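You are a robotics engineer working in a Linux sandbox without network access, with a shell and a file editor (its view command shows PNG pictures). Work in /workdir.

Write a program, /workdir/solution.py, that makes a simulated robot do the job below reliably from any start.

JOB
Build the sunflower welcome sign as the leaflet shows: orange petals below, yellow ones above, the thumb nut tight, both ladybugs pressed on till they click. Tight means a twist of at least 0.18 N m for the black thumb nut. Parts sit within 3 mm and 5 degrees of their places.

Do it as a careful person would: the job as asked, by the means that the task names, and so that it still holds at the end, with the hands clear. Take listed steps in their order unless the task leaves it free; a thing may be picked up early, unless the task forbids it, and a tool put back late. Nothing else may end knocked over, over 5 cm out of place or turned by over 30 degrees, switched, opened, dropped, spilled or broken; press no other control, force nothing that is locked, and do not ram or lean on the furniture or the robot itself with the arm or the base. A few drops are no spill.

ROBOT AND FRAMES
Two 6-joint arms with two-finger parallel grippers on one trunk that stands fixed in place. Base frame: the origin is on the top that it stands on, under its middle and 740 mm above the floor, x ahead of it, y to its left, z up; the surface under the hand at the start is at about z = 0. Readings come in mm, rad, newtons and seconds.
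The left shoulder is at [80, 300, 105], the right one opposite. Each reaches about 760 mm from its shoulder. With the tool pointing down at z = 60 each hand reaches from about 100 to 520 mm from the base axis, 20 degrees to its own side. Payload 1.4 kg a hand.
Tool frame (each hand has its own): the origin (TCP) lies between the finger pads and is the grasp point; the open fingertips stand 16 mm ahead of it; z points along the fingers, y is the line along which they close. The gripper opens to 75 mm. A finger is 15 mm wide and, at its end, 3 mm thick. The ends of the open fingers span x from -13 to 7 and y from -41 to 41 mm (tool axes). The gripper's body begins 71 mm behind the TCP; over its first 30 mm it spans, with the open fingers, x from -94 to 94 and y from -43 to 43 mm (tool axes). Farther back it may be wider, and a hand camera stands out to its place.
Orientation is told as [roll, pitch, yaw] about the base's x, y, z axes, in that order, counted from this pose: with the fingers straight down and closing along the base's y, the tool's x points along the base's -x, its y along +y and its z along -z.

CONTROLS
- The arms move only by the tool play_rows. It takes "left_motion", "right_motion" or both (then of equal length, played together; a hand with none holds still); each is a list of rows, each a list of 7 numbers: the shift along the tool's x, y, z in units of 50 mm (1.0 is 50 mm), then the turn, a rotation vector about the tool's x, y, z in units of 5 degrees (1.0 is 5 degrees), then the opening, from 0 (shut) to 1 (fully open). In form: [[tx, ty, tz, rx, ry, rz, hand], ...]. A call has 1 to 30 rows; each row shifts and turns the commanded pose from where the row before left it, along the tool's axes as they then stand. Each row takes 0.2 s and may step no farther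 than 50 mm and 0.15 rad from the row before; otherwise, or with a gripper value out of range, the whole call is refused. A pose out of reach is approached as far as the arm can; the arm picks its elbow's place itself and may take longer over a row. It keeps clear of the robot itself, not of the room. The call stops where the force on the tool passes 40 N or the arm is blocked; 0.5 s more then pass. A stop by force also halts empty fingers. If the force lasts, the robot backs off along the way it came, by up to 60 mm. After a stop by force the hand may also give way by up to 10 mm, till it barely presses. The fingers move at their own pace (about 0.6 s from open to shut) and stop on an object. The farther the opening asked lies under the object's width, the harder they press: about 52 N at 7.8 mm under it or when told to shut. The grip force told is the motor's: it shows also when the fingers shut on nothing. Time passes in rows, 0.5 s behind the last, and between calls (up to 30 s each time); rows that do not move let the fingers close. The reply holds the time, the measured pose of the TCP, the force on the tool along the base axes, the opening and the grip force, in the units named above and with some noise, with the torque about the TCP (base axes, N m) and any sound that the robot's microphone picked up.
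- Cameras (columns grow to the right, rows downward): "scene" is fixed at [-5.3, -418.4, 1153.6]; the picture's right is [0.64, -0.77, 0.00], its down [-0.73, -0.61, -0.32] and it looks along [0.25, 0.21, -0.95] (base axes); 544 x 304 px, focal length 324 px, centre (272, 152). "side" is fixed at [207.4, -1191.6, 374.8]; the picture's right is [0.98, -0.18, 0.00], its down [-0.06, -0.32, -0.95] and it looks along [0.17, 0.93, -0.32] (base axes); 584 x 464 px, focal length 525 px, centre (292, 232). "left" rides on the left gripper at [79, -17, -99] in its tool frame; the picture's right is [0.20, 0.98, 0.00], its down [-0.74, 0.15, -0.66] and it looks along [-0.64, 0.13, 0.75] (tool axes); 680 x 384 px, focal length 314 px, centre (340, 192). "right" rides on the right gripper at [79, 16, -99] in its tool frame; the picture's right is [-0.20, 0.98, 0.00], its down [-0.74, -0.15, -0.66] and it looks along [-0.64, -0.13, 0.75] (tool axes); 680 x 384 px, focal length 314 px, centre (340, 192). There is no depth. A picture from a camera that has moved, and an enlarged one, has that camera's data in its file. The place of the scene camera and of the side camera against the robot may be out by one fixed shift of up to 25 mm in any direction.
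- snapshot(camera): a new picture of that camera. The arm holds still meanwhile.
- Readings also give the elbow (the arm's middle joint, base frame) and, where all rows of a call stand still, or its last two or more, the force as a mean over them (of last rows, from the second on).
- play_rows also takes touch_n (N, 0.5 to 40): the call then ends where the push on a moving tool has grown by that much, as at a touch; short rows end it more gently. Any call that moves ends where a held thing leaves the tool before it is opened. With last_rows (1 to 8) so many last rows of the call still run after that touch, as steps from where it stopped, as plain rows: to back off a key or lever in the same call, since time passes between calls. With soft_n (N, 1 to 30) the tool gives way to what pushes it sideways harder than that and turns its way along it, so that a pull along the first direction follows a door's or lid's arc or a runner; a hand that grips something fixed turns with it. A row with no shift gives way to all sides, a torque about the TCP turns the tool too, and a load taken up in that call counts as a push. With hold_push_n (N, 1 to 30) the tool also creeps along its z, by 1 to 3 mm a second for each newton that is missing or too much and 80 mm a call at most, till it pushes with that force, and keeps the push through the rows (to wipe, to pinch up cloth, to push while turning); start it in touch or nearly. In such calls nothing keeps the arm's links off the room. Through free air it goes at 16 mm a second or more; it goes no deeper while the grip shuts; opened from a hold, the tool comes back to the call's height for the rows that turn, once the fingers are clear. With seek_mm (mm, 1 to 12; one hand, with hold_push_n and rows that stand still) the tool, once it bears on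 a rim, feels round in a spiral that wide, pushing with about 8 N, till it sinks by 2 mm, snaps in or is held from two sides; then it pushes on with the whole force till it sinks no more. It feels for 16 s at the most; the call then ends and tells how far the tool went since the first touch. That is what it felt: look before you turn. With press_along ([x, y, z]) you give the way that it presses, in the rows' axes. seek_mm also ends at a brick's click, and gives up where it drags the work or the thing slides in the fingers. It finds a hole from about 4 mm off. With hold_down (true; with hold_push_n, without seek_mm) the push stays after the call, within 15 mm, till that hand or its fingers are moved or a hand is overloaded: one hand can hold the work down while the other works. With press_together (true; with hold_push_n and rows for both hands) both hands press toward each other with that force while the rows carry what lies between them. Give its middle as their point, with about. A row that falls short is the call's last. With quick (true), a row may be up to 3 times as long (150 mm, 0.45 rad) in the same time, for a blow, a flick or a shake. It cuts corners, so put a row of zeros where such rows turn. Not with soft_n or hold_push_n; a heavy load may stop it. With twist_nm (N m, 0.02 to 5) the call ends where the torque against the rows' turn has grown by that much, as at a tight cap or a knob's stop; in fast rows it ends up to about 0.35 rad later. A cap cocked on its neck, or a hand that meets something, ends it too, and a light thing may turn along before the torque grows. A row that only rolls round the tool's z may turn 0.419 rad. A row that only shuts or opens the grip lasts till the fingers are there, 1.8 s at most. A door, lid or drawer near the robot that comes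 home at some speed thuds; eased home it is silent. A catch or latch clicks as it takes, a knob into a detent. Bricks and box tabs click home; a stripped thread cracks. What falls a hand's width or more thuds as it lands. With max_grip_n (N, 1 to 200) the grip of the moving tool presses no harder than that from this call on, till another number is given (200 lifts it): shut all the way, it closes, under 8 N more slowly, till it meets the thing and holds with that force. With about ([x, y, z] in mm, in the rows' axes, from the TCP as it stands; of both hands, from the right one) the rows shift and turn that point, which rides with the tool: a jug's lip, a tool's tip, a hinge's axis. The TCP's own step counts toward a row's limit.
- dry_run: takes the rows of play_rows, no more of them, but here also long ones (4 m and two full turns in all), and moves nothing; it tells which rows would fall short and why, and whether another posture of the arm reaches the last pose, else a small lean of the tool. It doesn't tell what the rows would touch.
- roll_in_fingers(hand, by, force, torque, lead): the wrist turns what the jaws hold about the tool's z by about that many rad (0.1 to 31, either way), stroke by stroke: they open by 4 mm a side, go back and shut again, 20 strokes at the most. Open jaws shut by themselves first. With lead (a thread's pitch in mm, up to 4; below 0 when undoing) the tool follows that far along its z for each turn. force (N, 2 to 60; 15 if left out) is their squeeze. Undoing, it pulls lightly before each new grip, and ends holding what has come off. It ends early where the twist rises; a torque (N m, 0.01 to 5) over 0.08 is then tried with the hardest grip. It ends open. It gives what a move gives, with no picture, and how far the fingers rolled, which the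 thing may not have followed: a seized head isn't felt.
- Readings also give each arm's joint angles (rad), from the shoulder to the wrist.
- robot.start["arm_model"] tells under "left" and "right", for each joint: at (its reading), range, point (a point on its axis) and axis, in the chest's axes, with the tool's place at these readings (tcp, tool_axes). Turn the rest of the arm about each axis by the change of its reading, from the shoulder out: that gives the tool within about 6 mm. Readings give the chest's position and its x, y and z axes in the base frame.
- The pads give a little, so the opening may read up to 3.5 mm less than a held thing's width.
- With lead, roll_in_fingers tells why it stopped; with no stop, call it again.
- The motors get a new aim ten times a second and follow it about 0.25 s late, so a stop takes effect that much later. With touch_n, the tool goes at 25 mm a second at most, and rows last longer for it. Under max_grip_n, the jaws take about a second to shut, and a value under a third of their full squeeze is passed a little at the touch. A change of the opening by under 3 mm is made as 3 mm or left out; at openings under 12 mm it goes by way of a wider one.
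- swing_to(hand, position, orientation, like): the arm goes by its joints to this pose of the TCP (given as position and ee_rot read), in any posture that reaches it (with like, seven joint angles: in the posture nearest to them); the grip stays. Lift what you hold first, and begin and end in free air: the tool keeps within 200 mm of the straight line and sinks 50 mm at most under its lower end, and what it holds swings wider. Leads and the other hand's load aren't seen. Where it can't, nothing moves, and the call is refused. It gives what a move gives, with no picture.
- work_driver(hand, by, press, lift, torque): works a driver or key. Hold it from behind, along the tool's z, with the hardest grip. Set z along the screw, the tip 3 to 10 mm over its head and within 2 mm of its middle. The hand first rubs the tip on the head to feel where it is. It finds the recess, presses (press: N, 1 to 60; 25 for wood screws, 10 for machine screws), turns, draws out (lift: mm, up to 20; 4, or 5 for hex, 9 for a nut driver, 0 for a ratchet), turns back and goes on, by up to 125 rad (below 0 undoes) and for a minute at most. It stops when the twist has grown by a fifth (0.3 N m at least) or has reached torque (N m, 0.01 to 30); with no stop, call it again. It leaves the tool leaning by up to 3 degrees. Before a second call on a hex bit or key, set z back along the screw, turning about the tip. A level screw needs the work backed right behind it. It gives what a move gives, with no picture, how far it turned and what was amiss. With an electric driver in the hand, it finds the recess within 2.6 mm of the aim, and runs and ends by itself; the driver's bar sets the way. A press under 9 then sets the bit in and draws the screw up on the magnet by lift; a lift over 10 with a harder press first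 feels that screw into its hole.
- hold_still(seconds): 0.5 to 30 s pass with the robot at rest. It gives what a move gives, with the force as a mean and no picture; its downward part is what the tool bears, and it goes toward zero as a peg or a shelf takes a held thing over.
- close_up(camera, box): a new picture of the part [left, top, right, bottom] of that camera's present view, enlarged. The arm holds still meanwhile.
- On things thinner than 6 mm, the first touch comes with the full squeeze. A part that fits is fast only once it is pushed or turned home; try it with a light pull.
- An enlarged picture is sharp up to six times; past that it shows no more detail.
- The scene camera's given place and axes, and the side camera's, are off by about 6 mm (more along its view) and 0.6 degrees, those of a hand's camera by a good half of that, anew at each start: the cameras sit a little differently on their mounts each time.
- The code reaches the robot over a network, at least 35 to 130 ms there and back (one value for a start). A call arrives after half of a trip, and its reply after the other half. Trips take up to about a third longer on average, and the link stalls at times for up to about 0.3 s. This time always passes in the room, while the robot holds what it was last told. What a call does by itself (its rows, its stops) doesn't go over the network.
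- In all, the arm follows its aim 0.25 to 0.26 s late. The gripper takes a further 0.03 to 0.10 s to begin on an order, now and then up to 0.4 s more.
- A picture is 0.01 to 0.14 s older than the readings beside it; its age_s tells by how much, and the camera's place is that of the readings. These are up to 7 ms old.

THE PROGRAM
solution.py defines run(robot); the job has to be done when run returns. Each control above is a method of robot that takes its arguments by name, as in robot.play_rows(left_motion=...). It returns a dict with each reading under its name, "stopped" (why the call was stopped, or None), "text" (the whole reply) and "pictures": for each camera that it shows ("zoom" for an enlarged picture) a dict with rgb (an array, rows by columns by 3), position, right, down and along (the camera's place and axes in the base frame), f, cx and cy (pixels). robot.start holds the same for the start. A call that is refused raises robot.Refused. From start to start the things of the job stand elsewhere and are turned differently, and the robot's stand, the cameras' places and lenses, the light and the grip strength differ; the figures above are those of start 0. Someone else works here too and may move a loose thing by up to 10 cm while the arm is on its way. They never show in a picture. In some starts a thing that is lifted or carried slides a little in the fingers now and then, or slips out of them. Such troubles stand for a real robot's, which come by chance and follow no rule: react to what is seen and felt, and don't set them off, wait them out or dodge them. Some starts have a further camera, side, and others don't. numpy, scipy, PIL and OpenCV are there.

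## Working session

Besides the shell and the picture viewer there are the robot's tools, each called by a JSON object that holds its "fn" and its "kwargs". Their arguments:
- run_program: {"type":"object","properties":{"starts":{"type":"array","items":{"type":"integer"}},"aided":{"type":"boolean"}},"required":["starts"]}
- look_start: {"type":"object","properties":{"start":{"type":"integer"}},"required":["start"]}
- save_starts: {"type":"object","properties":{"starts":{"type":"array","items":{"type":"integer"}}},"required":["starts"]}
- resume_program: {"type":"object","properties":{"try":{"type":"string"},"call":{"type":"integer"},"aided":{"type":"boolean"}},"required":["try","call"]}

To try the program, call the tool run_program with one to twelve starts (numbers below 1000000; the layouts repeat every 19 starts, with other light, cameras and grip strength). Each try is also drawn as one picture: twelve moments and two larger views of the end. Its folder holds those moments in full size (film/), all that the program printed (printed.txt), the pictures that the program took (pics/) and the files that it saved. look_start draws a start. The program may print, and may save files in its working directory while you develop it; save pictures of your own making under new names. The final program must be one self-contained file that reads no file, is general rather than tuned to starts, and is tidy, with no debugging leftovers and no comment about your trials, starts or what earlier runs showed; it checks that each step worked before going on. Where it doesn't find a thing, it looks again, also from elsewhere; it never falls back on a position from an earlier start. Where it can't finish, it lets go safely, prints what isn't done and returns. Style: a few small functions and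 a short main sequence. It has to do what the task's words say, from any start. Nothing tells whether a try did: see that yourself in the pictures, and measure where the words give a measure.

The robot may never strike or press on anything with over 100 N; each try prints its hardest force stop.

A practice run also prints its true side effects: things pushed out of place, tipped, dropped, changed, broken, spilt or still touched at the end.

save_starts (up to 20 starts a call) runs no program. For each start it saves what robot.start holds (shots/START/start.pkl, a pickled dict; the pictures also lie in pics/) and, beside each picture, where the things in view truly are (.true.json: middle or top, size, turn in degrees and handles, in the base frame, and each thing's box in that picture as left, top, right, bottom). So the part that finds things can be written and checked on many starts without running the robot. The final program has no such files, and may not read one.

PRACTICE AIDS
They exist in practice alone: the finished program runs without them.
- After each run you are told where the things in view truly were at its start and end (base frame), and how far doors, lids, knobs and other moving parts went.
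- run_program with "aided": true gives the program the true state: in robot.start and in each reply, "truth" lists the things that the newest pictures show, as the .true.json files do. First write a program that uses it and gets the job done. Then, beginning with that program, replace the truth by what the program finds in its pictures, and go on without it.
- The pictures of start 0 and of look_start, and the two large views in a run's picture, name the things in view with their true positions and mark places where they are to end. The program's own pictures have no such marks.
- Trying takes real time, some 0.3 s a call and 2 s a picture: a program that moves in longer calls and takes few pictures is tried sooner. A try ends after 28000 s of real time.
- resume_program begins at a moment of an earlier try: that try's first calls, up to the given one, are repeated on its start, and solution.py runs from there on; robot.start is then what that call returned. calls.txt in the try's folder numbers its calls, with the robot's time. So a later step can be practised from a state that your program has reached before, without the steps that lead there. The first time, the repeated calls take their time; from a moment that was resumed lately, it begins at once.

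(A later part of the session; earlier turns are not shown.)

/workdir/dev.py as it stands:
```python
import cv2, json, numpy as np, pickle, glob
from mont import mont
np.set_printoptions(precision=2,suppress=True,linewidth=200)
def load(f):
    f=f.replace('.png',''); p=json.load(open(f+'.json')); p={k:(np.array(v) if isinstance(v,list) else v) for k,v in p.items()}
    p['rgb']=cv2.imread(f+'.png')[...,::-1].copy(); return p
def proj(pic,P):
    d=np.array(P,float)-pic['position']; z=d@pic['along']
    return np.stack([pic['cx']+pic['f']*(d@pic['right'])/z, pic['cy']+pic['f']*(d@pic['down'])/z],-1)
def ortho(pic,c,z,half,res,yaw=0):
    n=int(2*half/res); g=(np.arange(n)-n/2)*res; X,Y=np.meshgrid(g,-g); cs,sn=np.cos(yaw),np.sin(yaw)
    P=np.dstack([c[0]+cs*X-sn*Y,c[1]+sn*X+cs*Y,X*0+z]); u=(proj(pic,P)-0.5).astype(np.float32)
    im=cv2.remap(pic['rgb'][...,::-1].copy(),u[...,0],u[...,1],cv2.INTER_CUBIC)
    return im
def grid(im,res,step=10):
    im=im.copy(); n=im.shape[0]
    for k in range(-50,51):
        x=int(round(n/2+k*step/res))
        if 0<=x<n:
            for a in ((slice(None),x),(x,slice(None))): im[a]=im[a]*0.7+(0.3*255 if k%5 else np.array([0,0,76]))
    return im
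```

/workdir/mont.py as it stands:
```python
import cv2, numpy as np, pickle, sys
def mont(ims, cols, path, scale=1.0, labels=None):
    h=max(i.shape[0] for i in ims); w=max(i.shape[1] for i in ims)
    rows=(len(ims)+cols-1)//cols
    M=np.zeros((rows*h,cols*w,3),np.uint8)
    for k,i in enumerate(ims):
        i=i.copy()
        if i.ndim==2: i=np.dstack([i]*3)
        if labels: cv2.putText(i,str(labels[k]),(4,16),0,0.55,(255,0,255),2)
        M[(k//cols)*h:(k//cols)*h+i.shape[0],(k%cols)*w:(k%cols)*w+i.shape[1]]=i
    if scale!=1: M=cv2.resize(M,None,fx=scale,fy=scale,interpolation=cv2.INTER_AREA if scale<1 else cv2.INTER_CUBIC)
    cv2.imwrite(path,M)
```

{"fn": "run_program", "kwargs": {"starts": [0,1,2,3,4,5,6,7,8,9,10,11]}}

```text
start 0: the program ran to its end; ended at 63 s after 29 calls; force stops 0; side effects: none; picture: runs/015_start0/film.png
truly, at the start (base frame, mm): blue sign board middle [312.0, -262.0, 39.0], turned 2.0 degrees; orange petal middle [258.0, 19.0, 6.0], turned 0.0 degrees; orange petal middle [258.0, 82.0, 6.0], turned 1.0 degrees; orange petal middle [323.0, 195.0, 6.0], turned 144.0 degrees; orange petal middle [188.0, -70.0, 6.0], turned -1.0 degrees; orange petal middle [516.0, 3.0, 6.0], turned -141.0 degrees; orange petal middle [445.0, 115.0, 6.0], turned 34.0 degrees; star plate middle [469.0, -490.0, 8.0], turned -100.0 degrees; yellow petal middle [329.0, 340.0, 6.0], turned 11.0 degrees; yellow petal middle [194.0, 260.0, 6.0], turned 157.0 degrees; yellow petal middle [382.0, 10.0, 6.0], turned 23.0 degrees; yellow petal middle [479.0, 233.0, 6.0], turned -154.0 degrees; yellow petal middle [493.0, 315.0, 6.0], turned 6.0 degrees; yellow petal middle [651.0, 183.0, 6.0], turned -28.0 degrees; brown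 seed disc middle [290.0, -636.0, 11.0], turned -89.0 degrees; green wooden leaf middle [37.0, -456.0, 6.0], turned -6.0 degrees
truly, at the end (base frame, mm): blue sign board middle [312.0, -262.0, 39.0], turned 2.0 degrees; orange petal middle [258.0, 19.0, 6.0], turned 0.0 degrees; orange petal middle [258.0, 82.0, 6.0], turned 1.0 degrees; orange petal middle [323.0, 195.0, 6.0], turned 144.0 degrees; orange petal middle [188.0, -70.0, 6.0], turned -1.0 degrees; orange petal middle [516.0, 3.0, 6.0], turned -141.0 degrees; orange petal middle [445.0, 115.0, 6.0], turned 34.0 degrees; star plate middle [469.0, -490.0, 8.0], turned -100.0 degrees; yellow petal middle [329.0, 340.0, 6.0], turned 11.0 degrees; yellow petal middle [194.0, 260.0, 6.0], turned 157.0 degrees; yellow petal middle [382.0, 10.0, 6.0], turned 23.0 degrees; yellow petal middle [479.0, 233.0, 6.0], turned -154.0 degrees; yellow petal middle [493.0, 315.0, 6.0], turned 6.0 degrees; yellow petal middle [651.0, 183.0, 6.0], turned -28.0 degrees; brown seed disc middle [290.0, -636.0, 11.0], turned -89.0 degrees; green wooden leaf middle [37.0, -456.0, 6.0], turned -6.0 degrees

start 1: the program ran to its end; ended at 64 s after 29 calls; force stops 0; side effects: none; picture: runs/015_start1/film.png
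truly, at the start (base frame, mm): blue sign board middle [269.0, -313.0, 39.0], turned -92.0 degrees; orange petal middle [170.0, -75.0, 6.0], turned 7.0 degrees; orange petal middle [292.0, 90.0, 6.0], turned 107.0 degrees; orange petal middle [314.0, -87.0, 6.0], turned 6.0 degrees; orange petal middle [331.0, -14.0, 6.0], turned 10.0 degrees; orange petal middle [438.0, -275.0, 6.0], turned 96.0 degrees; orange petal middle [479.0, -121.0, 6.0], turned 62.0 degrees; star plate middle [608.0, -662.0, 8.0], turned 10.0 degrees; yellow petal middle [137.0, 82.0, 6.0], turned 130.0 degrees; yellow petal middle [531.0, -16.0, 6.0], turned 179.0 degrees; yellow petal middle [183.0, 194.0, 6.0], turned -101.0 degrees; yellow petal middle [393.0, 80.0, 6.0], turned -78.0 degrees; yellow petal middle [291.0, 209.0, 6.0], turned 174.0 degrees; yellow petal middle [540.0, 76.0, 6.0], turned 25.0 degrees; brown seed disc middle [222.0, -588.0, 11.0], turned 2.0 degrees; green wooden leaf middle [4.0, -702.0, 6.0], turned 161.0 degrees
truly, at the end (base frame, mm): blue sign board middle [269.0, -313.0, 39.0], turned -92.0 degrees; orange petal middle [170.0, -75.0, 6.0], turned 7.0 degrees; orange petal middle [292.0, 90.0, 6.0], turned 107.0 degrees; orange petal middle [314.0, -87.0, 6.0], turned 6.0 degrees; orange petal middle [331.0, -14.0, 6.0], turned 10.0 degrees; orange petal middle [438.0, -275.0, 6.0], turned 96.0 degrees; orange petal middle [479.0, -121.0, 6.0], turned 62.0 degrees; star plate middle [608.0, -662.0, 8.0], turned 10.0 degrees; yellow petal middle [137.0, 82.0, 6.0], turned 130.0 degrees; yellow petal middle [531.0, -16.0, 6.0], turned 179.0 degrees; yellow petal middle [183.0, 194.0, 6.0], turned -101.0 degrees; yellow petal middle [393.0, 80.0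, 6.0], turned -78.0 degrees; yellow petal middle [291.0, 209.0, 6.0], turned 174.0 degrees; yellow petal middle [540.0, 76.0, 6.0], turned 25.0 degrees; brown seed disc middle [222.0, -588.0, 11.0], turned 2.0 degrees; green wooden leaf middle [4.0, -702.0, 6.0], turned 161.0 degrees

start 2: the program ran to its end; ended at 65 s after 29 calls; force stops 0; side effects: none; picture: runs/015_start2/film.png
truly, at the start (base frame, mm): blue sign board middle [330.0, -320.0, 39.0], turned -90.0 degrees; orange petal middle [507.0, -186.0, 6.0], turned -90.0 degrees; orange petal middle [384.0, -88.0, 6.0], turned 176.0 degrees; orange petal middle [198.0, -49.0, 6.0], turned -84.0 degrees; orange petal middle [408.0, -2.0, 6.0], turned 5.0 degrees; orange petal middle [517.0, -350.0, 6.0], turned -114.0 degrees; orange petal middle [591.0, 17.0, 6.0], turned -102.0 degrees; star plate middle [326.0, -594.0, 8.0], turned -90.0 degrees; yellow petal middle [242.0, 67.0, 6.0], turned -10.0 degrees; yellow petal middle [146.0, 191.0, 6.0], turned 20.0 degrees; yellow petal middle [378.0, 63.0, 6.0], turned 0.0 degrees; yellow petal middle [401.0, 228.0, 6.0], turned -136.0 degrees; yellow petal middle [333.0, 139.0, 6.0], turned -2.0 degrees; yellow petal middle [547.0, 193.0, 6.0], turned 81.0 degrees; brown seed disc middle [120.0, -555.0, 11.0], turned 89.0 degrees; green wooden leaf middle [114.0, -721.0, 6.0], turned -106.0 degrees
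truly, at the end (base frame, mm): blue sign board middle [330.0, -320.0, 39.0], turned -90.0 degrees; orange petal middle [507.0, -186.0, 6.0], turned -90.0 degrees; orange petal middle [384.0, -88.0, 6.0], turned 176.0 degrees; orange petal middle [198.0, -49.0, 6.0], turned -84.0 degrees; orange petal middle [408.0, -2.0, 6.0], turned 5.0 degrees; orange petal middle [517.0, -350.0, 6.0], turned -114.0 degrees; orange petal middle [591.0, 17.0, 6.0], turned -102.0 degrees; star plate middle [326.0, -594.0, 8.0], turned -90.0 degrees; yellow petal middle [242.0, 67.0, 6.0], turned -10.0 degrees; yellow petal middle [146.0, 191.0, 6.0], turned 20.0 degrees; yellow petal middle [378.0, 63.0, 6.0], turned 0.0 degrees; yellow petal middle [401.0, 228.0, 6.0], turned -136.0 degrees; yellow petal middle [333.0, 139.0, 6.0], turned -2.0 degrees; yellow petal middle [547.0, 193.0, 6.0], turned 81.0 degrees; brown seed disc middle [120.0, -555.0, 11.0], turned 89.0 degrees; green wooden leaf middle [114.0, -721.0, 6.0], turned -106.0 degrees

start 3: the program ran to its end; ended at 65 s after 29 calls; force stops 0; side effects: none; picture: runs/015_start3/film.png
truly, at the start (base frame, mm): blue sign board middle [330.0, -120.0, 39.0], turned -90.0 degrees; orange petal middle [380.0, 119.0, 6.0], turned -4.0 degrees; orange petal middle [111.0, -68.0, 6.0], turned 83.0 degrees; orange petal middle [529.0, -148.0, 6.0], turned -60.0 degrees; orange petal middle [361.0, 200.0, 6.0], turned 12.0 degrees; orange petal middle [615.0, 263.0, 6.0], turned 109.0 degrees; orange petal middle [497.0, 129.0, 6.0], turned 17.0 degrees; star plate middle [419.0, -410.0, 8.0], turned -118.0 degrees; yellow petal middle [81.0, 118.0, 6.0], turned 159.0 degrees; yellow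 petal middle [353.0, 305.0, 6.0], turned -117.0 degrees; yellow petal middle [215.0, 259.0, 6.0], turned -26.0 degrees; yellow petal middle [231.0, 370.0, 6.0], turned -152.0 degrees; yellow petal middle [330.0, 459.0, 6.0], turned -69.0 degrees; yellow petal middle [481.0, 298.0, 6.0], turned 106.0 degrees; brown seed disc middle [218.0, -390.0, 11.0], turned 2.0 degrees; green wooden leaf middle [102.0, -459.0, 6.0], turned 72.0 degrees
truly, at the end (base frame, mm): blue sign board middle [330.0, -120.0, 39.0], turned -90.0 degrees; orange petal middle [380.0, 119.0, 6.0], turned -4.0 degrees; orange petal middle [111.0, -68.0, 6.0], turned 83.0 degrees; orange petal middle [529.0, -148.0, 6.0], turned -60.0 degrees; orange petal middle [361.0, 200.0, 6.0], turned 12.0 degrees; orange petal middle [615.0, 263.0, 6.0], turned 109.0 degrees; orange petal middle [497.0, 129.0, 6.0], turned 17.0 degrees; star plate middle [419.0, -410.0, 8.0], turned -118.0 degrees; yellow petal middle [81.0, 118.0, 6.0], turned 159.0 degrees; yellow petal middle [353.0, 305.0, 6.0], turned -117.0 degrees; yellow petal middle [215.0, 259.0, 6.0], turned -26.0 degrees; yellow petal middle [231.0, 370.0, 6.0], turned -152.0 degrees; yellow petal middle [330.0, 459.0, 6.0], turned -69.0 degrees; yellow petal middle [481.0, 298.0, 6.0], turned 106.0 degrees; brown seed disc middle [218.0, -390.0, 11.0], turned 2.0 degrees; green wooden leaf middle [102.0, -459.0, 6.0], turned 72.0 degrees

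start 4: the program ran to its end; ended at 65 s after 29 calls; force stops 0; side effects: none; picture: runs/015_start4/film.png
truly, at the start (base frame, mm): blue sign board middle [313.0, -313.0, 39.0], turned -90.0 degrees; orange petal middle [134.0, -31.0, 6.0], turned 56.0 degrees; orange petal middle [255.0, -69.0, 6.0], turned -44.0 degrees; orange petal middle [405.0, -87.0, 6.0], turned -5.0 degrees; orange petal middle [370.0, -4.0, 6.0], turned 2.0 degrees; orange petal middle [488.0, -211.0, 6.0], turned -97.0 degrees; orange petal middle [450.0, 98.0, 6.0], turned 152.0 degrees; star plate middle [458.0, -625.0, 8.0], turned -88.0 degrees; yellow petal middle [87.0, 158.0, 6.0], turned -30.0 degrees; yellow petal middle [308.0, 81.0, 6.0], turned -3.0 degrees; yellow petal middle [464.0, 231.0, 6.0], turned 154.0 degrees; yellow petal middle [355.0, 267.0, 6.0], turned 31.0 degrees; yellow petal middle [571.0, 45.0, 6.0], turned 179.0 degrees; yellow petal middle [596.0, 162.0, 6.0], turned -54.0 degrees; brown seed disc middle [272.0, -597.0, 11.0], turned -88.0 degrees; green wooden leaf middle [383.0, -798.0, 6.0], turned -5.0 degrees
truly, at the end (base frame, mm): blue sign board middle [313.0, -313.0, 39.0], turned -90.0 degrees; orange petal middle [134.0, -31.0, 6.0], turned 56.0 degrees; orange petal middle [255.0, -69.0, 6.0], turned -44.0 degrees; orange petal middle [405.0, -87.0, 6.0], turned -5.0 degrees; orange petal middle [370.0, -4.0, 6.0], turned 2.0 degrees; orange petal middle [488.0, -211.0, 6.0], turned -97.0 degrees; orange petal middle [450.0, 98.0, 6.0], turned 152.0 degrees; star plate middle [458.0, -625.0, 8.0], turned -88.0 degrees; yellow petal middle [87.0, 158.0, 6.0], turned -30.0 degrees; yellow petal middle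 [308.0, 81.0, 6.0], turned -3.0 degrees; yellow petal middle [464.0, 231.0, 6.0], turned 154.0 degrees; yellow petal middle [355.0, 267.0, 6.0], turned 31.0 degrees; yellow petal middle [571.0, 45.0, 6.0], turned 179.0 degrees; yellow petal middle [596.0, 162.0, 6.0], turned -54.0 degrees; brown seed disc middle [272.0, -597.0, 11.0], turned -88.0 degrees; green wooden leaf middle [383.0, -798.0, 6.0], turned -5.0 degrees

start 5: the program ran to its end; ended at 65 s after 29 calls; force stops 0; side effects: none; picture: runs/015_start5/film.png
truly, at the start (base frame, mm): blue sign board middle [298.0, -323.0, 39.0], turned -87.0 degrees; orange petal middle [115.0, 32.0, 6.0], turned -137.0 degrees; orange petal middle [285.0, -11.0, 6.0], turned 4.0 degrees; orange petal middle [431.0, -90.0, 6.0], turned -12.0 degrees; orange petal middle [605.0, 34.0, 6.0], turned 119.0 degrees; orange petal middle [520.0, -246.0, 6.0], turned -137.0 degrees; orange petal middle [473.0, -7.0, 6.0], turned -12.0 degrees; star plate middle [409.0, -596.0, 8.0], turned -89.0 degrees; yellow petal middle [418.0, 267.0, 6.0], turned 177.0 degrees; yellow petal middle [264.0, 121.0, 6.0], turned -169.0 degrees; yellow petal middle [378.0, 63.0, 6.0], turned 0.0 degrees; yellow petal middle [135.0, 202.0, 6.0], turned 100.0 degrees; yellow petal middle [501.0, 152.0, 6.0], turned 58.0 degrees; yellow petal middle [399.0, 169.0, 6.0], turned -173.0 degrees; brown seed disc middle [172.0, -594.0, 11.0], turned -78.0 degrees; green wooden leaf middle [415.0, -793.0, 6.0], turned 179.0 degrees
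truly, at the end (base frame, mm): blue sign board middle [298.0, -323.0, 39.0], turned -87.0 degrees; orange petal middle [115.0, 32.0, 6.0], turned -137.0 degrees; orange petal middle [285.0, -11.0, 6.0], turned 4.0 degrees; orange petal middle [431.0, -90.0, 6.0], turned -12.0 degrees; orange petal middle [605.0, 34.0, 6.0], turned 119.0 degrees; orange petal middle [520.0, -246.0, 6.0], turned -137.0 degrees; orange petal middle [473.0, -7.0, 6.0], turned -12.0 degrees; star plate middle [409.0, -596.0, 8.0], turned -89.0 degrees; yellow petal middle [418.0, 267.0, 6.0], turned 177.0 degrees; yellow petal middle [264.0, 121.0, 6.0], turned -169.0 degrees; yellow petal middle [378.0, 63.0, 6.0], turned 0.0 degrees; yellow petal middle [135.0, 202.0, 6.0], turned 100.0 degrees; yellow petal middle [501.0, 152.0, 6.0], turned 58.0 degrees; yellow petal middle [399.0, 169.0, 6.0], turned -173.0 degrees; brown seed disc middle [172.0, -594.0, 11.0], turned -78.0 degrees; green wooden leaf middle [415.0, -793.0, 6.0], turned 179.0 degrees

start 6: the program ran to its end; ended at 64 s after 29 calls; force stops 0; side effects: none; picture: runs/015_start6/film.png
truly, at the start (base frame, mm): blue sign board middle [288.0, -210.0, 39.0], turned -90.0 degrees; orange petal middle [253.0, 25.0, 6.0], turned -4.0 degrees; orange petal middle [260.0, 89.0, 6.0], turned 0.0 degrees; orange petal middle [369.0, 12.0, 6.0], turned -5.0 degrees; orange petal middle [382.0, 96.0, 6.0], turned -25.0 degrees; orange petal middle [516.0, 38.0, 6.0], turned 38.0 degrees; orange petal middle [506.0, -72.0, 6.0], turned 173.0 degrees; star plate middle [436.0, -514.0, 8.0], turned -94.0 degrees; yellow petal middle [130.0, 114.0, 6.0], turned -18.0 degrees; yellow petal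 middle [253.0, 315.0, 6.0], turned 153.0 degrees; yellow petal middle [404.0, 182.0, 6.0], turned 170.0 degrees; yellow petal middle [404.0, 280.0, 6.0], turned -162.0 degrees; yellow petal middle [506.0, 149.0, 6.0], turned -75.0 degrees; yellow petal middle [624.0, 274.0, 6.0], turned -43.0 degrees; brown seed disc middle [273.0, -506.0, 11.0], turned -88.0 degrees; green wooden leaf middle [133.0, -504.0, 6.0], turned 78.0 degrees
truly, at the end (base frame, mm): blue sign board middle [288.0, -210.0, 39.0], turned -90.0 degrees; orange petal middle [253.0, 25.0, 6.0], turned -4.0 degrees; orange petal middle [260.0, 89.0, 6.0], turned 0.0 degrees; orange petal middle [369.0, 12.0, 6.0], turned -5.0 degrees; orange petal middle [382.0, 96.0, 6.0], turned -25.0 degrees; orange petal middle [516.0, 38.0, 6.0], turned 38.0 degrees; orange petal middle [506.0, -72.0, 6.0], turned 173.0 degrees; star plate middle [436.0, -514.0, 8.0], turned -94.0 degrees; yellow petal middle [130.0, 114.0, 6.0], turned -18.0 degrees; yellow petal middle [253.0, 315.0, 6.0], turned 153.0 degrees; yellow petal middle [404.0, 182.0, 6.0], turned 170.0 degrees; yellow petal middle [404.0, 280.0, 6.0], turned -162.0 degrees; yellow petal middle [506.0, 149.0, 6.0], turned -75.0 degrees; yellow petal middle [624.0, 274.0, 6.0], turned -43.0 degrees; brown seed disc middle [273.0, -506.0, 11.0], turned -88.0 degrees; green wooden leaf middle [133.0, -504.0, 6.0], turned 78.0 degrees

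start 7: the program ran to its end; ended at 63 s after 29 calls; force stops 0; side effects: none; picture: runs/015_start7/film.png
truly, at the start (base frame, mm): blue sign board middle [328.0, -218.0, 39.0], turned -92.0 degrees; orange petal middle [135.0, -213.0, 6.0], turned -81.0 degrees; orange petal middle [344.0, 36.0, 6.0], turned 1.0 degrees; orange petal middle [387.0, 124.0, 6.0], turned 31.0 degrees; orange petal middle [264.0, 302.0, 6.0], turned -127.0 degrees; orange petal middle [517.0, -192.0, 6.0], turned 65.0 degrees; orange petal middle [221.0, 77.0, 6.0], turned -96.0 degrees; star plate middle [357.0, -548.0, 8.0], turned -91.0 degrees; yellow petal middle [514.0, 344.0, 6.0], turned 65.0 degrees; yellow petal middle [273.0, 189.0, 6.0], turned -109.0 degrees; yellow petal middle [425.0, 376.0, 6.0], turned 91.0 degrees; yellow petal middle [508.0, 182.0, 6.0], turned -121.0 degrees; yellow petal middle [661.0, 66.0, 6.0], turned -28.0 degrees; yellow petal middle [356.0, 238.0, 6.0], turned -99.0 degrees; brown seed disc middle [182.0, -502.0, 11.0], turned -38.0 degrees; green wooden leaf middle [43.0, -554.0, 6.0], turned 98.0 degrees
truly, at the end (base frame, mm): blue sign board middle [328.0, -218.0, 39.0], turned -92.0 degrees; orange petal middle [135.0, -213.0, 6.0], turned -81.0 degrees; orange petal middle [344.0, 36.0, 6.0], turned 1.0 degrees; orange petal middle [387.0, 124.0, 6.0], turned 31.0 degrees; orange petal middle [264.0, 302.0, 6.0], turned -127.0 degrees; orange petal middle [517.0, -192.0, 6.0], turned 65.0 degrees; orange petal middle [221.0, 77.0, 6.0], turned -96.0 degrees; star plate middle [357.0, -548.0, 8.0], turned -91.0 degrees; yellow petal middle [514.0, 344.0, 6.0], turned 65.0 degrees; yellow petal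 middle [273.0, 189.0, 6.0], turned -109.0 degrees; yellow petal middle [425.0, 376.0, 6.0], turned 91.0 degrees; yellow petal middle [508.0, 182.0, 6.0], turned -121.0 degrees; yellow petal middle [661.0, 66.0, 6.0], turned -28.0 degrees; yellow petal middle [356.0, 238.0, 6.0], turned -99.0 degrees; brown seed disc middle [182.0, -502.0, 11.0], turned -38.0 degrees; green wooden leaf middle [43.0, -554.0, 6.0], turned 98.0 degrees

start 8: the program ran to its end; ended at 64 s after 29 calls; force stops 0; side effects: none; picture: runs/015_start8/film.png
truly, at the start (base frame, mm): blue sign board middle [298.0, -326.0, 39.0], turned -89.0 degrees; orange petal middle [100.0, -91.0, 6.0], turned -69.0 degrees; orange petal middle [190.0, 232.0, 6.0], turned -50.0 degrees; orange petal middle [394.0, -85.0, 6.0], turned -28.0 degrees; orange petal middle [492.0, 178.0, 6.0], turned -43.0 degrees; orange petal middle [260.0, -72.0, 6.0], turned -38.0 degrees; orange petal middle [378.0, 266.0, 6.0], turned -75.0 degrees; star plate middle [359.0, -623.0, 8.0], turned -61.0 degrees; yellow petal middle [139.0, 19.0, 6.0], turned 20.0 degrees; yellow petal middle [185.0, 113.0, 6.0], turned -22.0 degrees; yellow petal middle [308.0, 38.0, 6.0], turned -30.0 degrees; yellow petal middle [505.0, -52.0, 6.0], turned -89.0 degrees; yellow petal middle [444.0, 57.0, 6.0], turned -7.0 degrees; yellow petal middle [715.0, 13.0, 6.0], turned 58.0 degrees; brown seed disc middle [80.0, -546.0, 11.0], turned -138.0 degrees; green wooden leaf middle [208.0, -811.0, 6.0], turned 96.0 degrees
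truly, at the end (base frame, mm): blue sign board middle [298.0, -326.0, 39.0], turned -89.0 degrees; orange petal middle [100.0, -91.0, 6.0], turned -69.0 degrees; orange petal middle [190.0, 232.0, 6.0], turned -50.0 degrees; orange petal middle [394.0, -85.0, 6.0], turned -28.0 degrees; orange petal middle [492.0, 178.0, 6.0], turned -43.0 degrees; orange petal middle [260.0, -72.0, 6.0], turned -38.0 degrees; orange petal middle [378.0, 266.0, 6.0], turned -75.0 degrees; star plate middle [359.0, -623.0, 8.0], turned -61.0 degrees; yellow petal middle [139.0, 19.0, 6.0], turned 20.0 degrees; yellow petal middle [185.0, 113.0, 6.0], turned -22.0 degrees; yellow petal middle [308.0, 38.0, 6.0], turned -30.0 degrees; yellow petal middle [505.0, -52.0, 6.0], turned -89.0 degrees; yellow petal middle [444.0, 57.0, 6.0], turned -7.0 degrees; yellow petal middle [715.0, 13.0, 6.0], turned 58.0 degrees; brown seed disc middle [80.0, -546.0, 11.0], turned -138.0 degrees; green wooden leaf middle [208.0, -811.0, 6.0], turned 96.0 degrees

start 9: the program ran to its end; ended at 63 s after 29 calls; force stops 0; side effects: none; picture: runs/015_start9/film.png
truly, at the start (base frame, mm): blue sign board middle [338.0, -228.0, 39.0], turned -88.0 degrees; orange petal middle [247.0, 323.0, 6.0], turned 71.0 degrees; orange petal middle [265.0, 66.0, 6.0], turned -12.0 degrees; orange petal middle [377.0, 0.0, 6.0], turned -1.0 degrees; orange petal middle [378.0, 89.0, 6.0], turned 0.0 degrees; orange petal middle [580.0, 214.0, 6.0], turned 0.0 degrees; orange petal middle [502.0, -71.0, 6.0], turned -91.0 degrees; star plate middle [411.0, -521.0, 8.0], turned -89.0 degrees; yellow petal middle [151.0, 14.0, 6.0], turned 71.0 degrees; yellow petal middle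 [121.0, 152.0, 6.0], turned -147.0 degrees; yellow petal middle [237.0, 168.0, 6.0], turned 153.0 degrees; yellow petal middle [376.0, 342.0, 6.0], turned -53.0 degrees; yellow petal middle [465.0, 212.0, 6.0], turned -177.0 degrees; yellow petal middle [501.0, 64.0, 6.0], turned 107.0 degrees; brown seed disc middle [231.0, -485.0, 11.0], turned -91.0 degrees; green wooden leaf middle [79.0, -605.0, 6.0], turned -163.0 degrees
truly, at the end (base frame, mm): blue sign board middle [338.0, -228.0, 39.0], turned -88.0 degrees; orange petal middle [247.0, 323.0, 6.0], turned 71.0 degrees; orange petal middle [265.0, 66.0, 6.0], turned -12.0 degrees; orange petal middle [377.0, 0.0, 6.0], turned -1.0 degrees; orange petal middle [378.0, 89.0, 6.0], turned 0.0 degrees; orange petal middle [580.0, 214.0, 6.0], turned 0.0 degrees; orange petal middle [502.0, -71.0, 6.0], turned -91.0 degrees; star plate middle [411.0, -521.0, 8.0], turned -89.0 degrees; yellow petal middle [151.0, 14.0, 6.0], turned 71.0 degrees; yellow petal middle [121.0, 152.0, 6.0], turned -147.0 degrees; yellow petal middle [237.0, 168.0, 6.0], turned 153.0 degrees; yellow petal middle [376.0, 342.0, 6.0], turned -53.0 degrees; yellow petal middle [465.0, 212.0, 6.0], turned -177.0 degrees; yellow petal middle [501.0, 64.0, 6.0], turned 107.0 degrees; brown seed disc middle [231.0, -485.0, 11.0], turned -91.0 degrees; green wooden leaf middle [79.0, -605.0, 6.0], turned -163.0 degrees

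start 10: the program ran to its end; ended at 64 s after 29 calls; force stops 0; side effects: none; picture: runs/015_start10/film.png
truly, at the start (base frame, mm): blue sign board middle [330.0, -320.0, 39.0], turned -90.0 degrees; orange petal middle [235.0, -95.0, 6.0], turned 1.0 degrees; orange petal middle [149.0, -7.0, 6.0], turned 180.0 degrees; orange petal middle [346.0, -93.0, 6.0], turned 12.0 degrees; orange petal middle [385.0, -7.0, 6.0], turned -16.0 degrees; orange petal middle [510.0, -72.0, 6.0], turned -12.0 degrees; orange petal middle [473.0, 41.0, 6.0], turned 90.0 degrees; star plate middle [501.0, -607.0, 8.0], turned -89.0 degrees; yellow petal middle [204.0, 135.0, 6.0], turned -62.0 degrees; yellow petal middle [274.0, 232.0, 6.0], turned -175.0 degrees; yellow petal middle [466.0, 233.0, 6.0], turned 54.0 degrees; yellow petal middle [393.0, 114.0, 6.0], turned -122.0 degrees; yellow petal middle [518.0, -244.0, 6.0], turned 146.0 degrees; yellow petal middle [640.0, 158.0, 6.0], turned -55.0 degrees; brown seed disc middle [61.0, -497.0, 11.0], turned -82.0 degrees; green wooden leaf middle [574.0, -743.0, 6.0], turned -129.0 degrees
truly, at the end (base frame, mm): blue sign board middle [330.0, -320.0, 39.0], turned -90.0 degrees; orange petal middle [235.0, -95.0, 6.0], turned 1.0 degrees; orange petal middle [149.0, -7.0, 6.0], turned 180.0 degrees; orange petal middle [346.0, -93.0, 6.0], turned 12.0 degrees; orange petal middle [385.0, -7.0, 6.0], turned -16.0 degrees; orange petal middle [510.0, -72.0, 6.0], turned -12.0 degrees; orange petal middle [473.0, 41.0, 6.0], turned 90.0 degrees; star plate middle [501.0, -607.0, 8.0], turned -89.0 degrees; yellow petal middle [204.0, 135.0, 6.0], turned -62.0 degrees; yellow petal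 middle [274.0, 232.0, 6.0], turned -175.0 degrees; yellow petal middle [466.0, 233.0, 6.0], turned 54.0 degrees; yellow petal middle [393.0, 114.0, 6.0], turned -122.0 degrees; yellow petal middle [518.0, -244.0, 6.0], turned 146.0 degrees; yellow petal middle [640.0, 158.0, 6.0], turned -55.0 degrees; brown seed disc middle [61.0, -497.0, 11.0], turned -82.0 degrees; green wooden leaf middle [574.0, -743.0, 6.0], turned -129.0 degrees

start 11: the program ran to its end; ended at 64 s after 29 calls; force stops 0; side effects: none; picture: runs/015_start11/film.png
truly, at the start (base frame, mm): blue sign board middle [297.0, -165.0, 39.0], turned -90.0 degrees; orange petal middle [174.0, 60.0, 6.0], turned -2.0 degrees; orange petal middle [260.0, 139.0, 6.0], turned 0.0 degrees; orange petal middle [330.0, 60.0, 6.0], turned -9.0 degrees; orange petal middle [417.0, 156.0, 6.0], turned 29.0 degrees; orange petal middle [470.0, -273.0, 6.0], turned 100.0 degrees; orange petal middle [649.0, 201.0, 6.0], turned 71.0 degrees; star plate middle [420.0, -446.0, 8.0], turned -83.0 degrees; yellow petal middle [175.0, 230.0, 6.0], turned -25.0 degrees; yellow petal middle [391.0, 369.0, 6.0], turned 120.0 degrees; yellow petal middle [485.0, 263.0, 6.0], turned -175.0 degrees; yellow petal middle [311.0, 264.0, 6.0], turned 21.0 degrees; yellow petal middle [531.0, 376.0, 6.0], turned 18.0 degrees; yellow petal middle [584.0, 108.0, 6.0], turned -179.0 degrees; brown seed disc middle [595.0, -503.0, 11.0], turned -90.0 degrees; green wooden leaf middle [279.0, -586.0, 6.0], turned 71.0 degrees
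truly, at the end (base frame, mm): blue sign board middle [297.0, -165.0, 39.0], turned -90.0 degrees; orange petal middle [174.0, 60.0, 6.0], turned -2.0 degrees; orange petal middle [260.0, 139.0, 6.0], turned 0.0 degrees; orange petal middle [330.0, 60.0, 6.0], turned -9.0 degrees; orange petal middle [417.0, 156.0, 6.0], turned 29.0 degrees; orange petal middle [470.0, -273.0, 6.0], turned 100.0 degrees; orange petal middle [649.0, 201.0, 6.0], turned 71.0 degrees; star plate middle [420.0, -446.0, 8.0], turned -83.0 degrees; yellow petal middle [175.0, 230.0, 6.0], turned -25.0 degrees; yellow petal middle [391.0, 369.0, 6.0], turned 120.0 degrees; yellow petal middle [485.0, 263.0, 6.0], turned -175.0 degrees; yellow petal middle [311.0, 264.0, 6.0], turned 21.0 degrees; yellow petal middle [531.0, 376.0, 6.0], turned 18.0 degrees; yellow petal middle [584.0, 108.0, 6.0], turned -179.0 degrees; brown seed disc middle [595.0, -503.0, 11.0], turned -90.0 degrees; green wooden leaf middle [279.0, -586.0, 6.0], turned 71.0 degrees
```

```bash
cd /workdir; cat > t2.py <<'E'
from dev import *
np.set_printoptions(precision=0)
ims=[]
for i in range(12):
    V,out=pickle.load(open(f'runs/015_start{i}/views.pkl','rb'))
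    print(i,' | '.join(f'{h[0]} {(1000*d).round().astype(int)} b{(1000*s).round().astype(int)}' for h,d,m,s in out))
    if i in(1,3,8,9,10): ims+=[V[k][1]['rgb'][::-1,::-1,::-1] for k in(1,3,4,5)]
mont(ims,4,'tmp/a.png',0.72)
E
python t2.py
```

```text
0 l [  7  25 -20  16  14 -16] b[1 1 3 0 0 1] | r [  9  23 -22  15  18 -13] b[ 0  3  8 -3  1  3] | r [  8  17 -18  11  15 -16] b[1 6 2 2 0 5]
1 l [ 10  26 -21  17  20 -12] b[ 0  4  7  2  0 -1] | r [  5  22 -17  12  15 -12] b[ 0  2  4  4  2 -1] | r [  7  12 -17  12  14 -13] b[-3  6  1  0 -2 -1]
2 l [ 11  25 -20  18  14 -11] b[-1 -1  4  1  0  1] | r [  9  21 -18  11  14 -12] b[ 0  3  1 -2  1  1] | r [  9  13 -19  11  13 -13] b[-2 -1  3  3  0  2]
3 l [  9  23 -19  13  13 -15] b[ 3  5  2  2 -2  0] | r [ 10  24 -21  13  15  -8] b[-2  4  3 -1 -1 -3] | r [  7  15 -17  10  12 -12] b[0 4 2 4 0 2]
4 l [  9  24 -19  18  14 -12] b[ 0  1  6 -1  0  2] | r [  9  20 -17  12  13 -12] b[0 3 5 0 1 2] | r [  9  14 -18  12  11 -10] b[ 1 -1  6 -3  0  1]
5 l [  8  21 -15  10  14 -14] b[-1  1  5 -1 -2 -2] | r [  7  21 -14  13  11 -14] b[0 2 2 2 0 1] | r [  6  16 -17  14   9 -13] b[1 2 2 2 0 1]
6 l [  9  21 -21  20  13 -13] b[ 1  8  7 -2  0  0] | r [  8  23 -15  11  15  -8] b[ 3  3  2  1  2 -1] | r [  5  16 -17  11  15 -10] b[-1  1  2  0  0 -1]
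7 l [  5  26 -18  18  11 -15] b[ 1  4  9 -3 -1  0] | r [  7  21 -15  10  12 -13] b[-2  2  4 -1  0  0] | r [  8  19 -21  16  12 -15] b[-1  3  1 -2  2  1]
8 l [  8  25 -20  16  12 -11] b[ 0  5  5 -3 -2  1] | r [  7  23 -17  14  15 -15] b[1 2 1 2 0 3] | r [  8  12 -15  12  15 -13] b[-1  0  3 -1  0  2]
9 l [  8  26 -19  16  14 -11] b[ 3  3  2  2 -1  1] | r [  7  19 -14  14  12 -15] b[-2  3  1  1  2  0] | r [  7  17 -18  18  13 -14] b[1 6 1 0 0 3]
10 l [  8  23 -16  16  17 -13] b[ 0  4  8  0 -1  0] | r [ 10  23 -17  13  15  -8] b[ 0  1  3 -2  1 -2] | r [  8  16 -16  13  12 -12] b[-2  2  0  2  0  2]
11 l [  8  27 -19  18  14 -12] b[ 0 -1  7 -2  0  2] | r [  5  25 -20  15  13 -15] b[-1  1  5  0  0  1] | r [  6  15 -16  13  13 -12] b[3 2 2 0 0 4]
```

View /workdir/tmp/a.png

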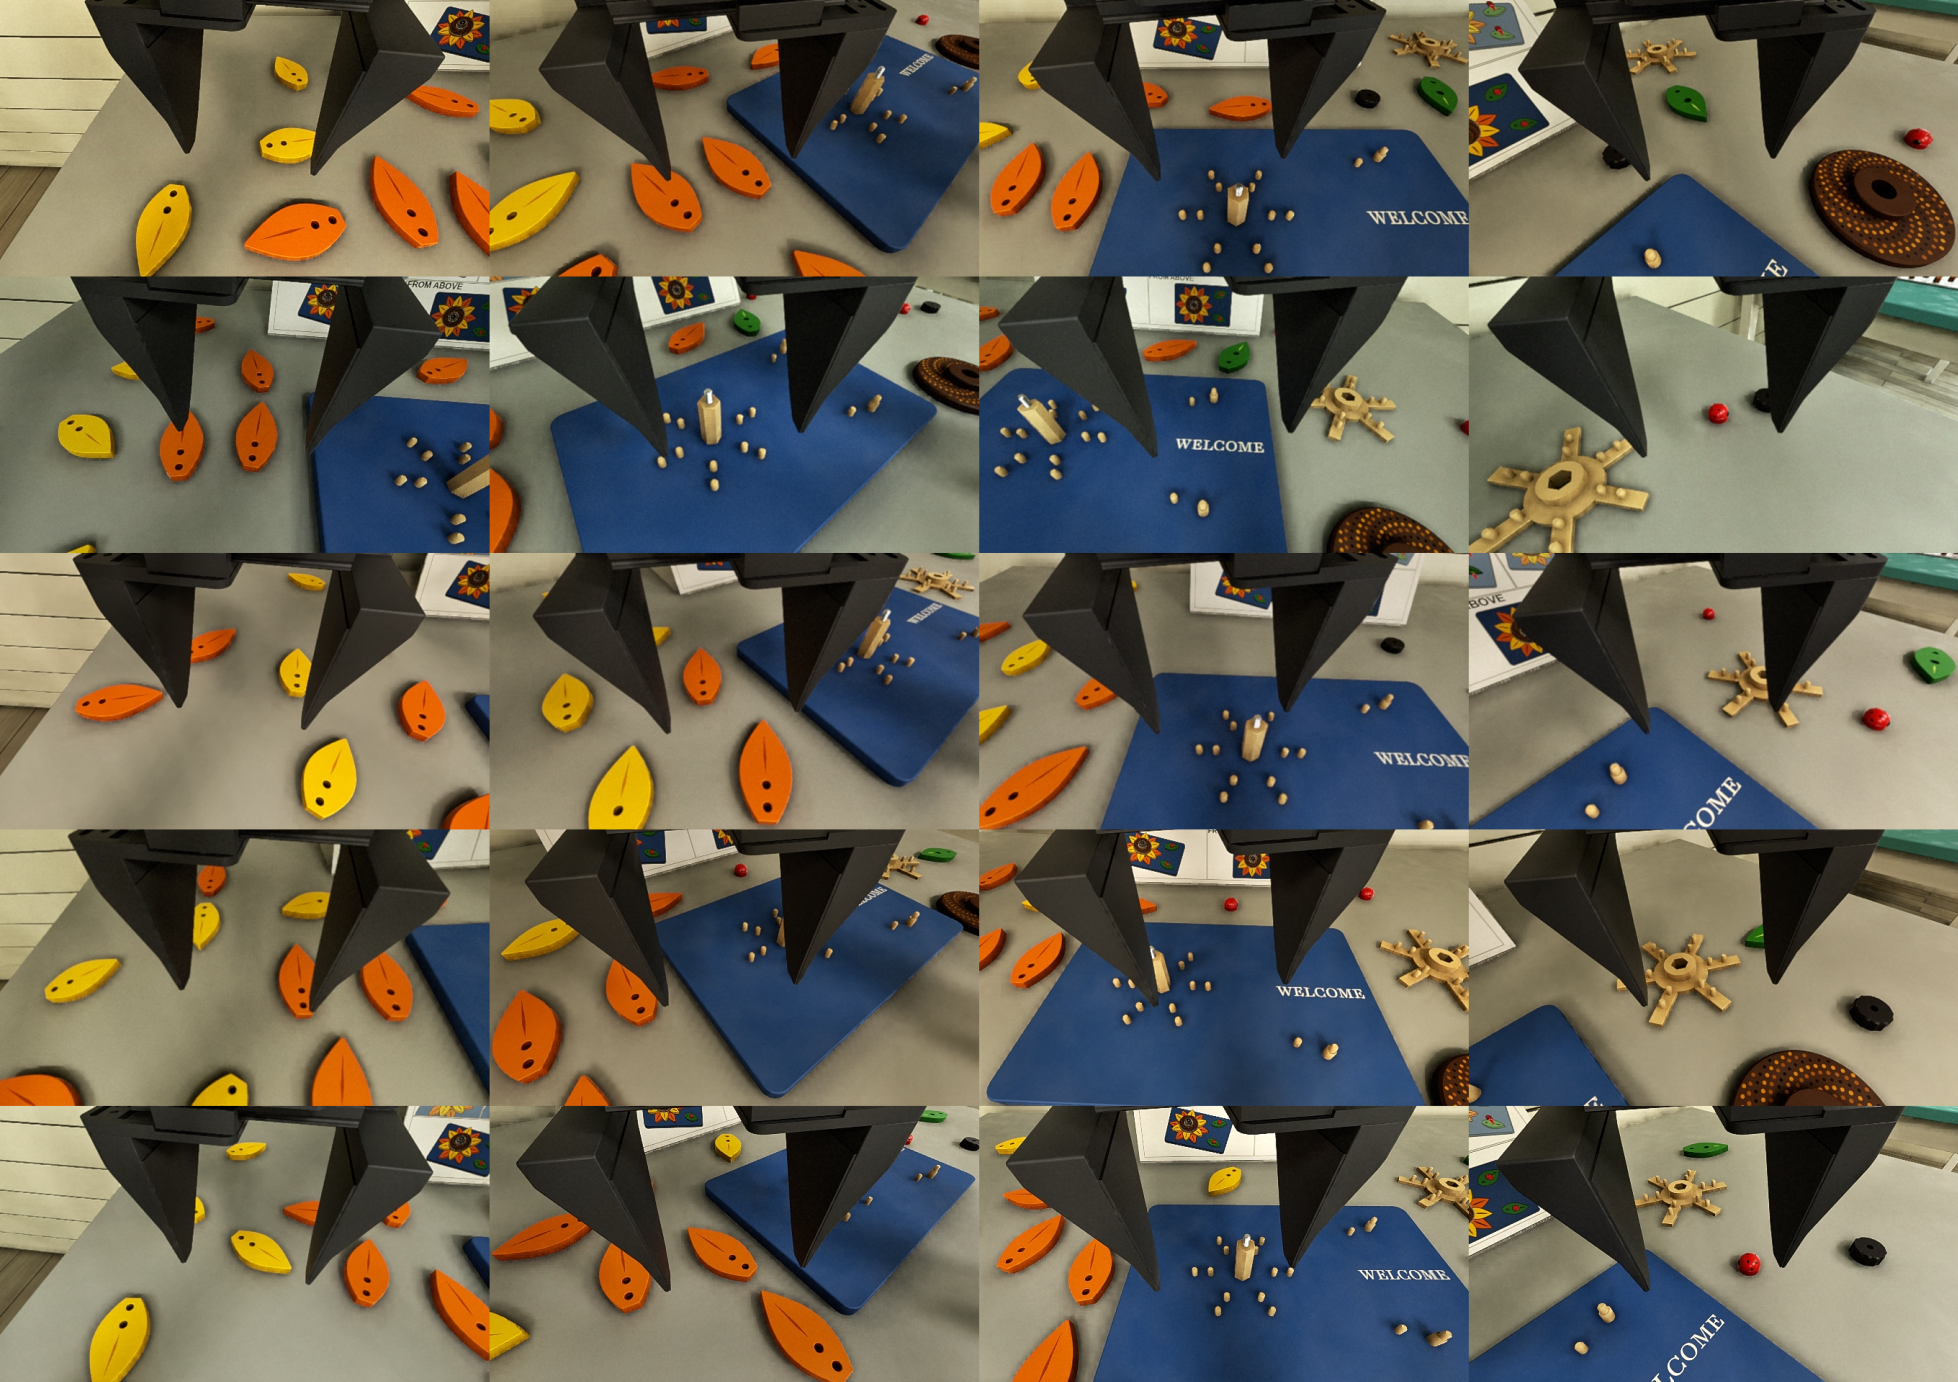

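```bash
cd /workdir; cat > t3.py <<'E'
from dev import *
def white(ims):
    px=np.vstack([i[::4,::4].reshape(-1,3) for i in ims]).astype(float); s=1-px.min(1)/(px.max(1)+1)
    px=px[(s<0.5)&(px[:,1]>75)&(px[:,0]>0.85*px[:,2])&(px.max(1)<245)]
    w=np.median(px/px[:,1:2],0); return w
out=[]
for i in range(12):
    V,_=pickle.load(open(f'runs/015_start{i}/views.pkl','rb'))
    for h in('right',):
        ims=[p['rgb'] for hh,p,_ in V if hh==h]; w=white(ims); print(i,h,w,[white([m])[[0,2]].round(2).tolist() for m in ims])
        a=np.vstack(ims); f=cv2.GaussianBlur(a.astype(np.float32),(0,0),0.8)
        g=np.abs(cv2.Laplacian(f,-1)).sum(2)+np.abs(cv2.Sobel(f,-1,1,0)).sum(2)/4+np.abs(cv2.Sobel(f,-1,0,1)).sum(2)/4
        hsv=cv2.cvtColor((f/w/255).astype(np.float32),cv2.COLOR_RGB2HSV)[g<25]; c=a[g<25]
        H=(hsv[:,0]+20)%360
        im=np.full((420,320,3),255,np.uint8); x=np.clip(np.where(H<170,H*1.5,H*0.5+170),0,319).astype(int); y=np.clip(200-hsv[:,1]*200,0,199).astype(int)
        ok=hsv[:,2]>0.12
        im[y[ok],x[ok]]=c[ok][:,::-1]
        im[np.clip(419-hsv[:,2]*200,205,419).astype(int),np.clip(hsv[:,1]*319,0,319).astype(int)]=c[:,::-1]
        for v in range(0,170,20): im[:200:4,int(v*1.5)]=0
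        im[0:201:40,::4]=0; im[219::40,::4]=0; im[205::4,::64]=0
        out.append(im)
mont(out,6,'tmp/a.png',1)
E
python t3.py
```

```text
0 right [1.11 1.   0.73] [[1.12, 0.72], [1.12, 0.72], [1.11, 0.73], [1.1, 0.75], [1.1, 0.73]]
1 right [1.07 1.   0.78] [[1.09, 0.77], [1.08, 0.77], [1.07, 0.78], [1.06, 0.81], [1.06, 0.81]]
2 right [1.07 1.   0.8 ] [[1.08, 0.79], [1.07, 0.79], [1.06, 0.81], [1.06, 0.82], [1.06, 0.8]]
3 right [0.98 1.   0.85] [[0.97, 0.85], [0.97, 0.84], [0.98, 0.84], [0.98, 0.86], [0.98, 0.85]]
4 right [1.07 1.   0.72] [[1.08, 0.72], [1.08, 0.71], [1.07, 0.72], [1.06, 0.75], [1.06, 0.73]]
5 right [1.06 1.   0.81] [[1.07, 0.8], [1.07, 0.8], [1.06, 0.81], [1.05, 0.84], [1.06, 0.81]]
6 right [1.03 1.   0.77] [[1.04, 0.76], [1.03, 0.75], [1.03, 0.77], [1.02, 0.79], [1.02, 0.77]]
7 right [1.02 1.   0.81] [[1.03, 0.81], [1.02, 0.8], [1.02, 0.82], [1.02, 0.84], [1.03, 0.8]]
8 right [1.06 1.   0.83] [[1.07, 0.82], [1.07, 0.82], [1.06, 0.84], [1.05, 0.86], [1.07, 0.82]]
9 right [1.08 1.   0.79] [[1.09, 0.78], [1.09, 0.77], [1.08, 0.79], [1.08, 0.81], [1.08, 0.78]]
10 right [1.04 1.   0.84] [[1.04, 0.84], [1.05, 0.83], [1.03, 0.85], [1.03, 0.86], [1.04, 0.84]]
11 right [1.04 1.   0.77] [[1.05, 0.76], [1.04, 0.77], [1.04, 0.77], [1.04, 0.79], [1.04, 0.77]]
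```

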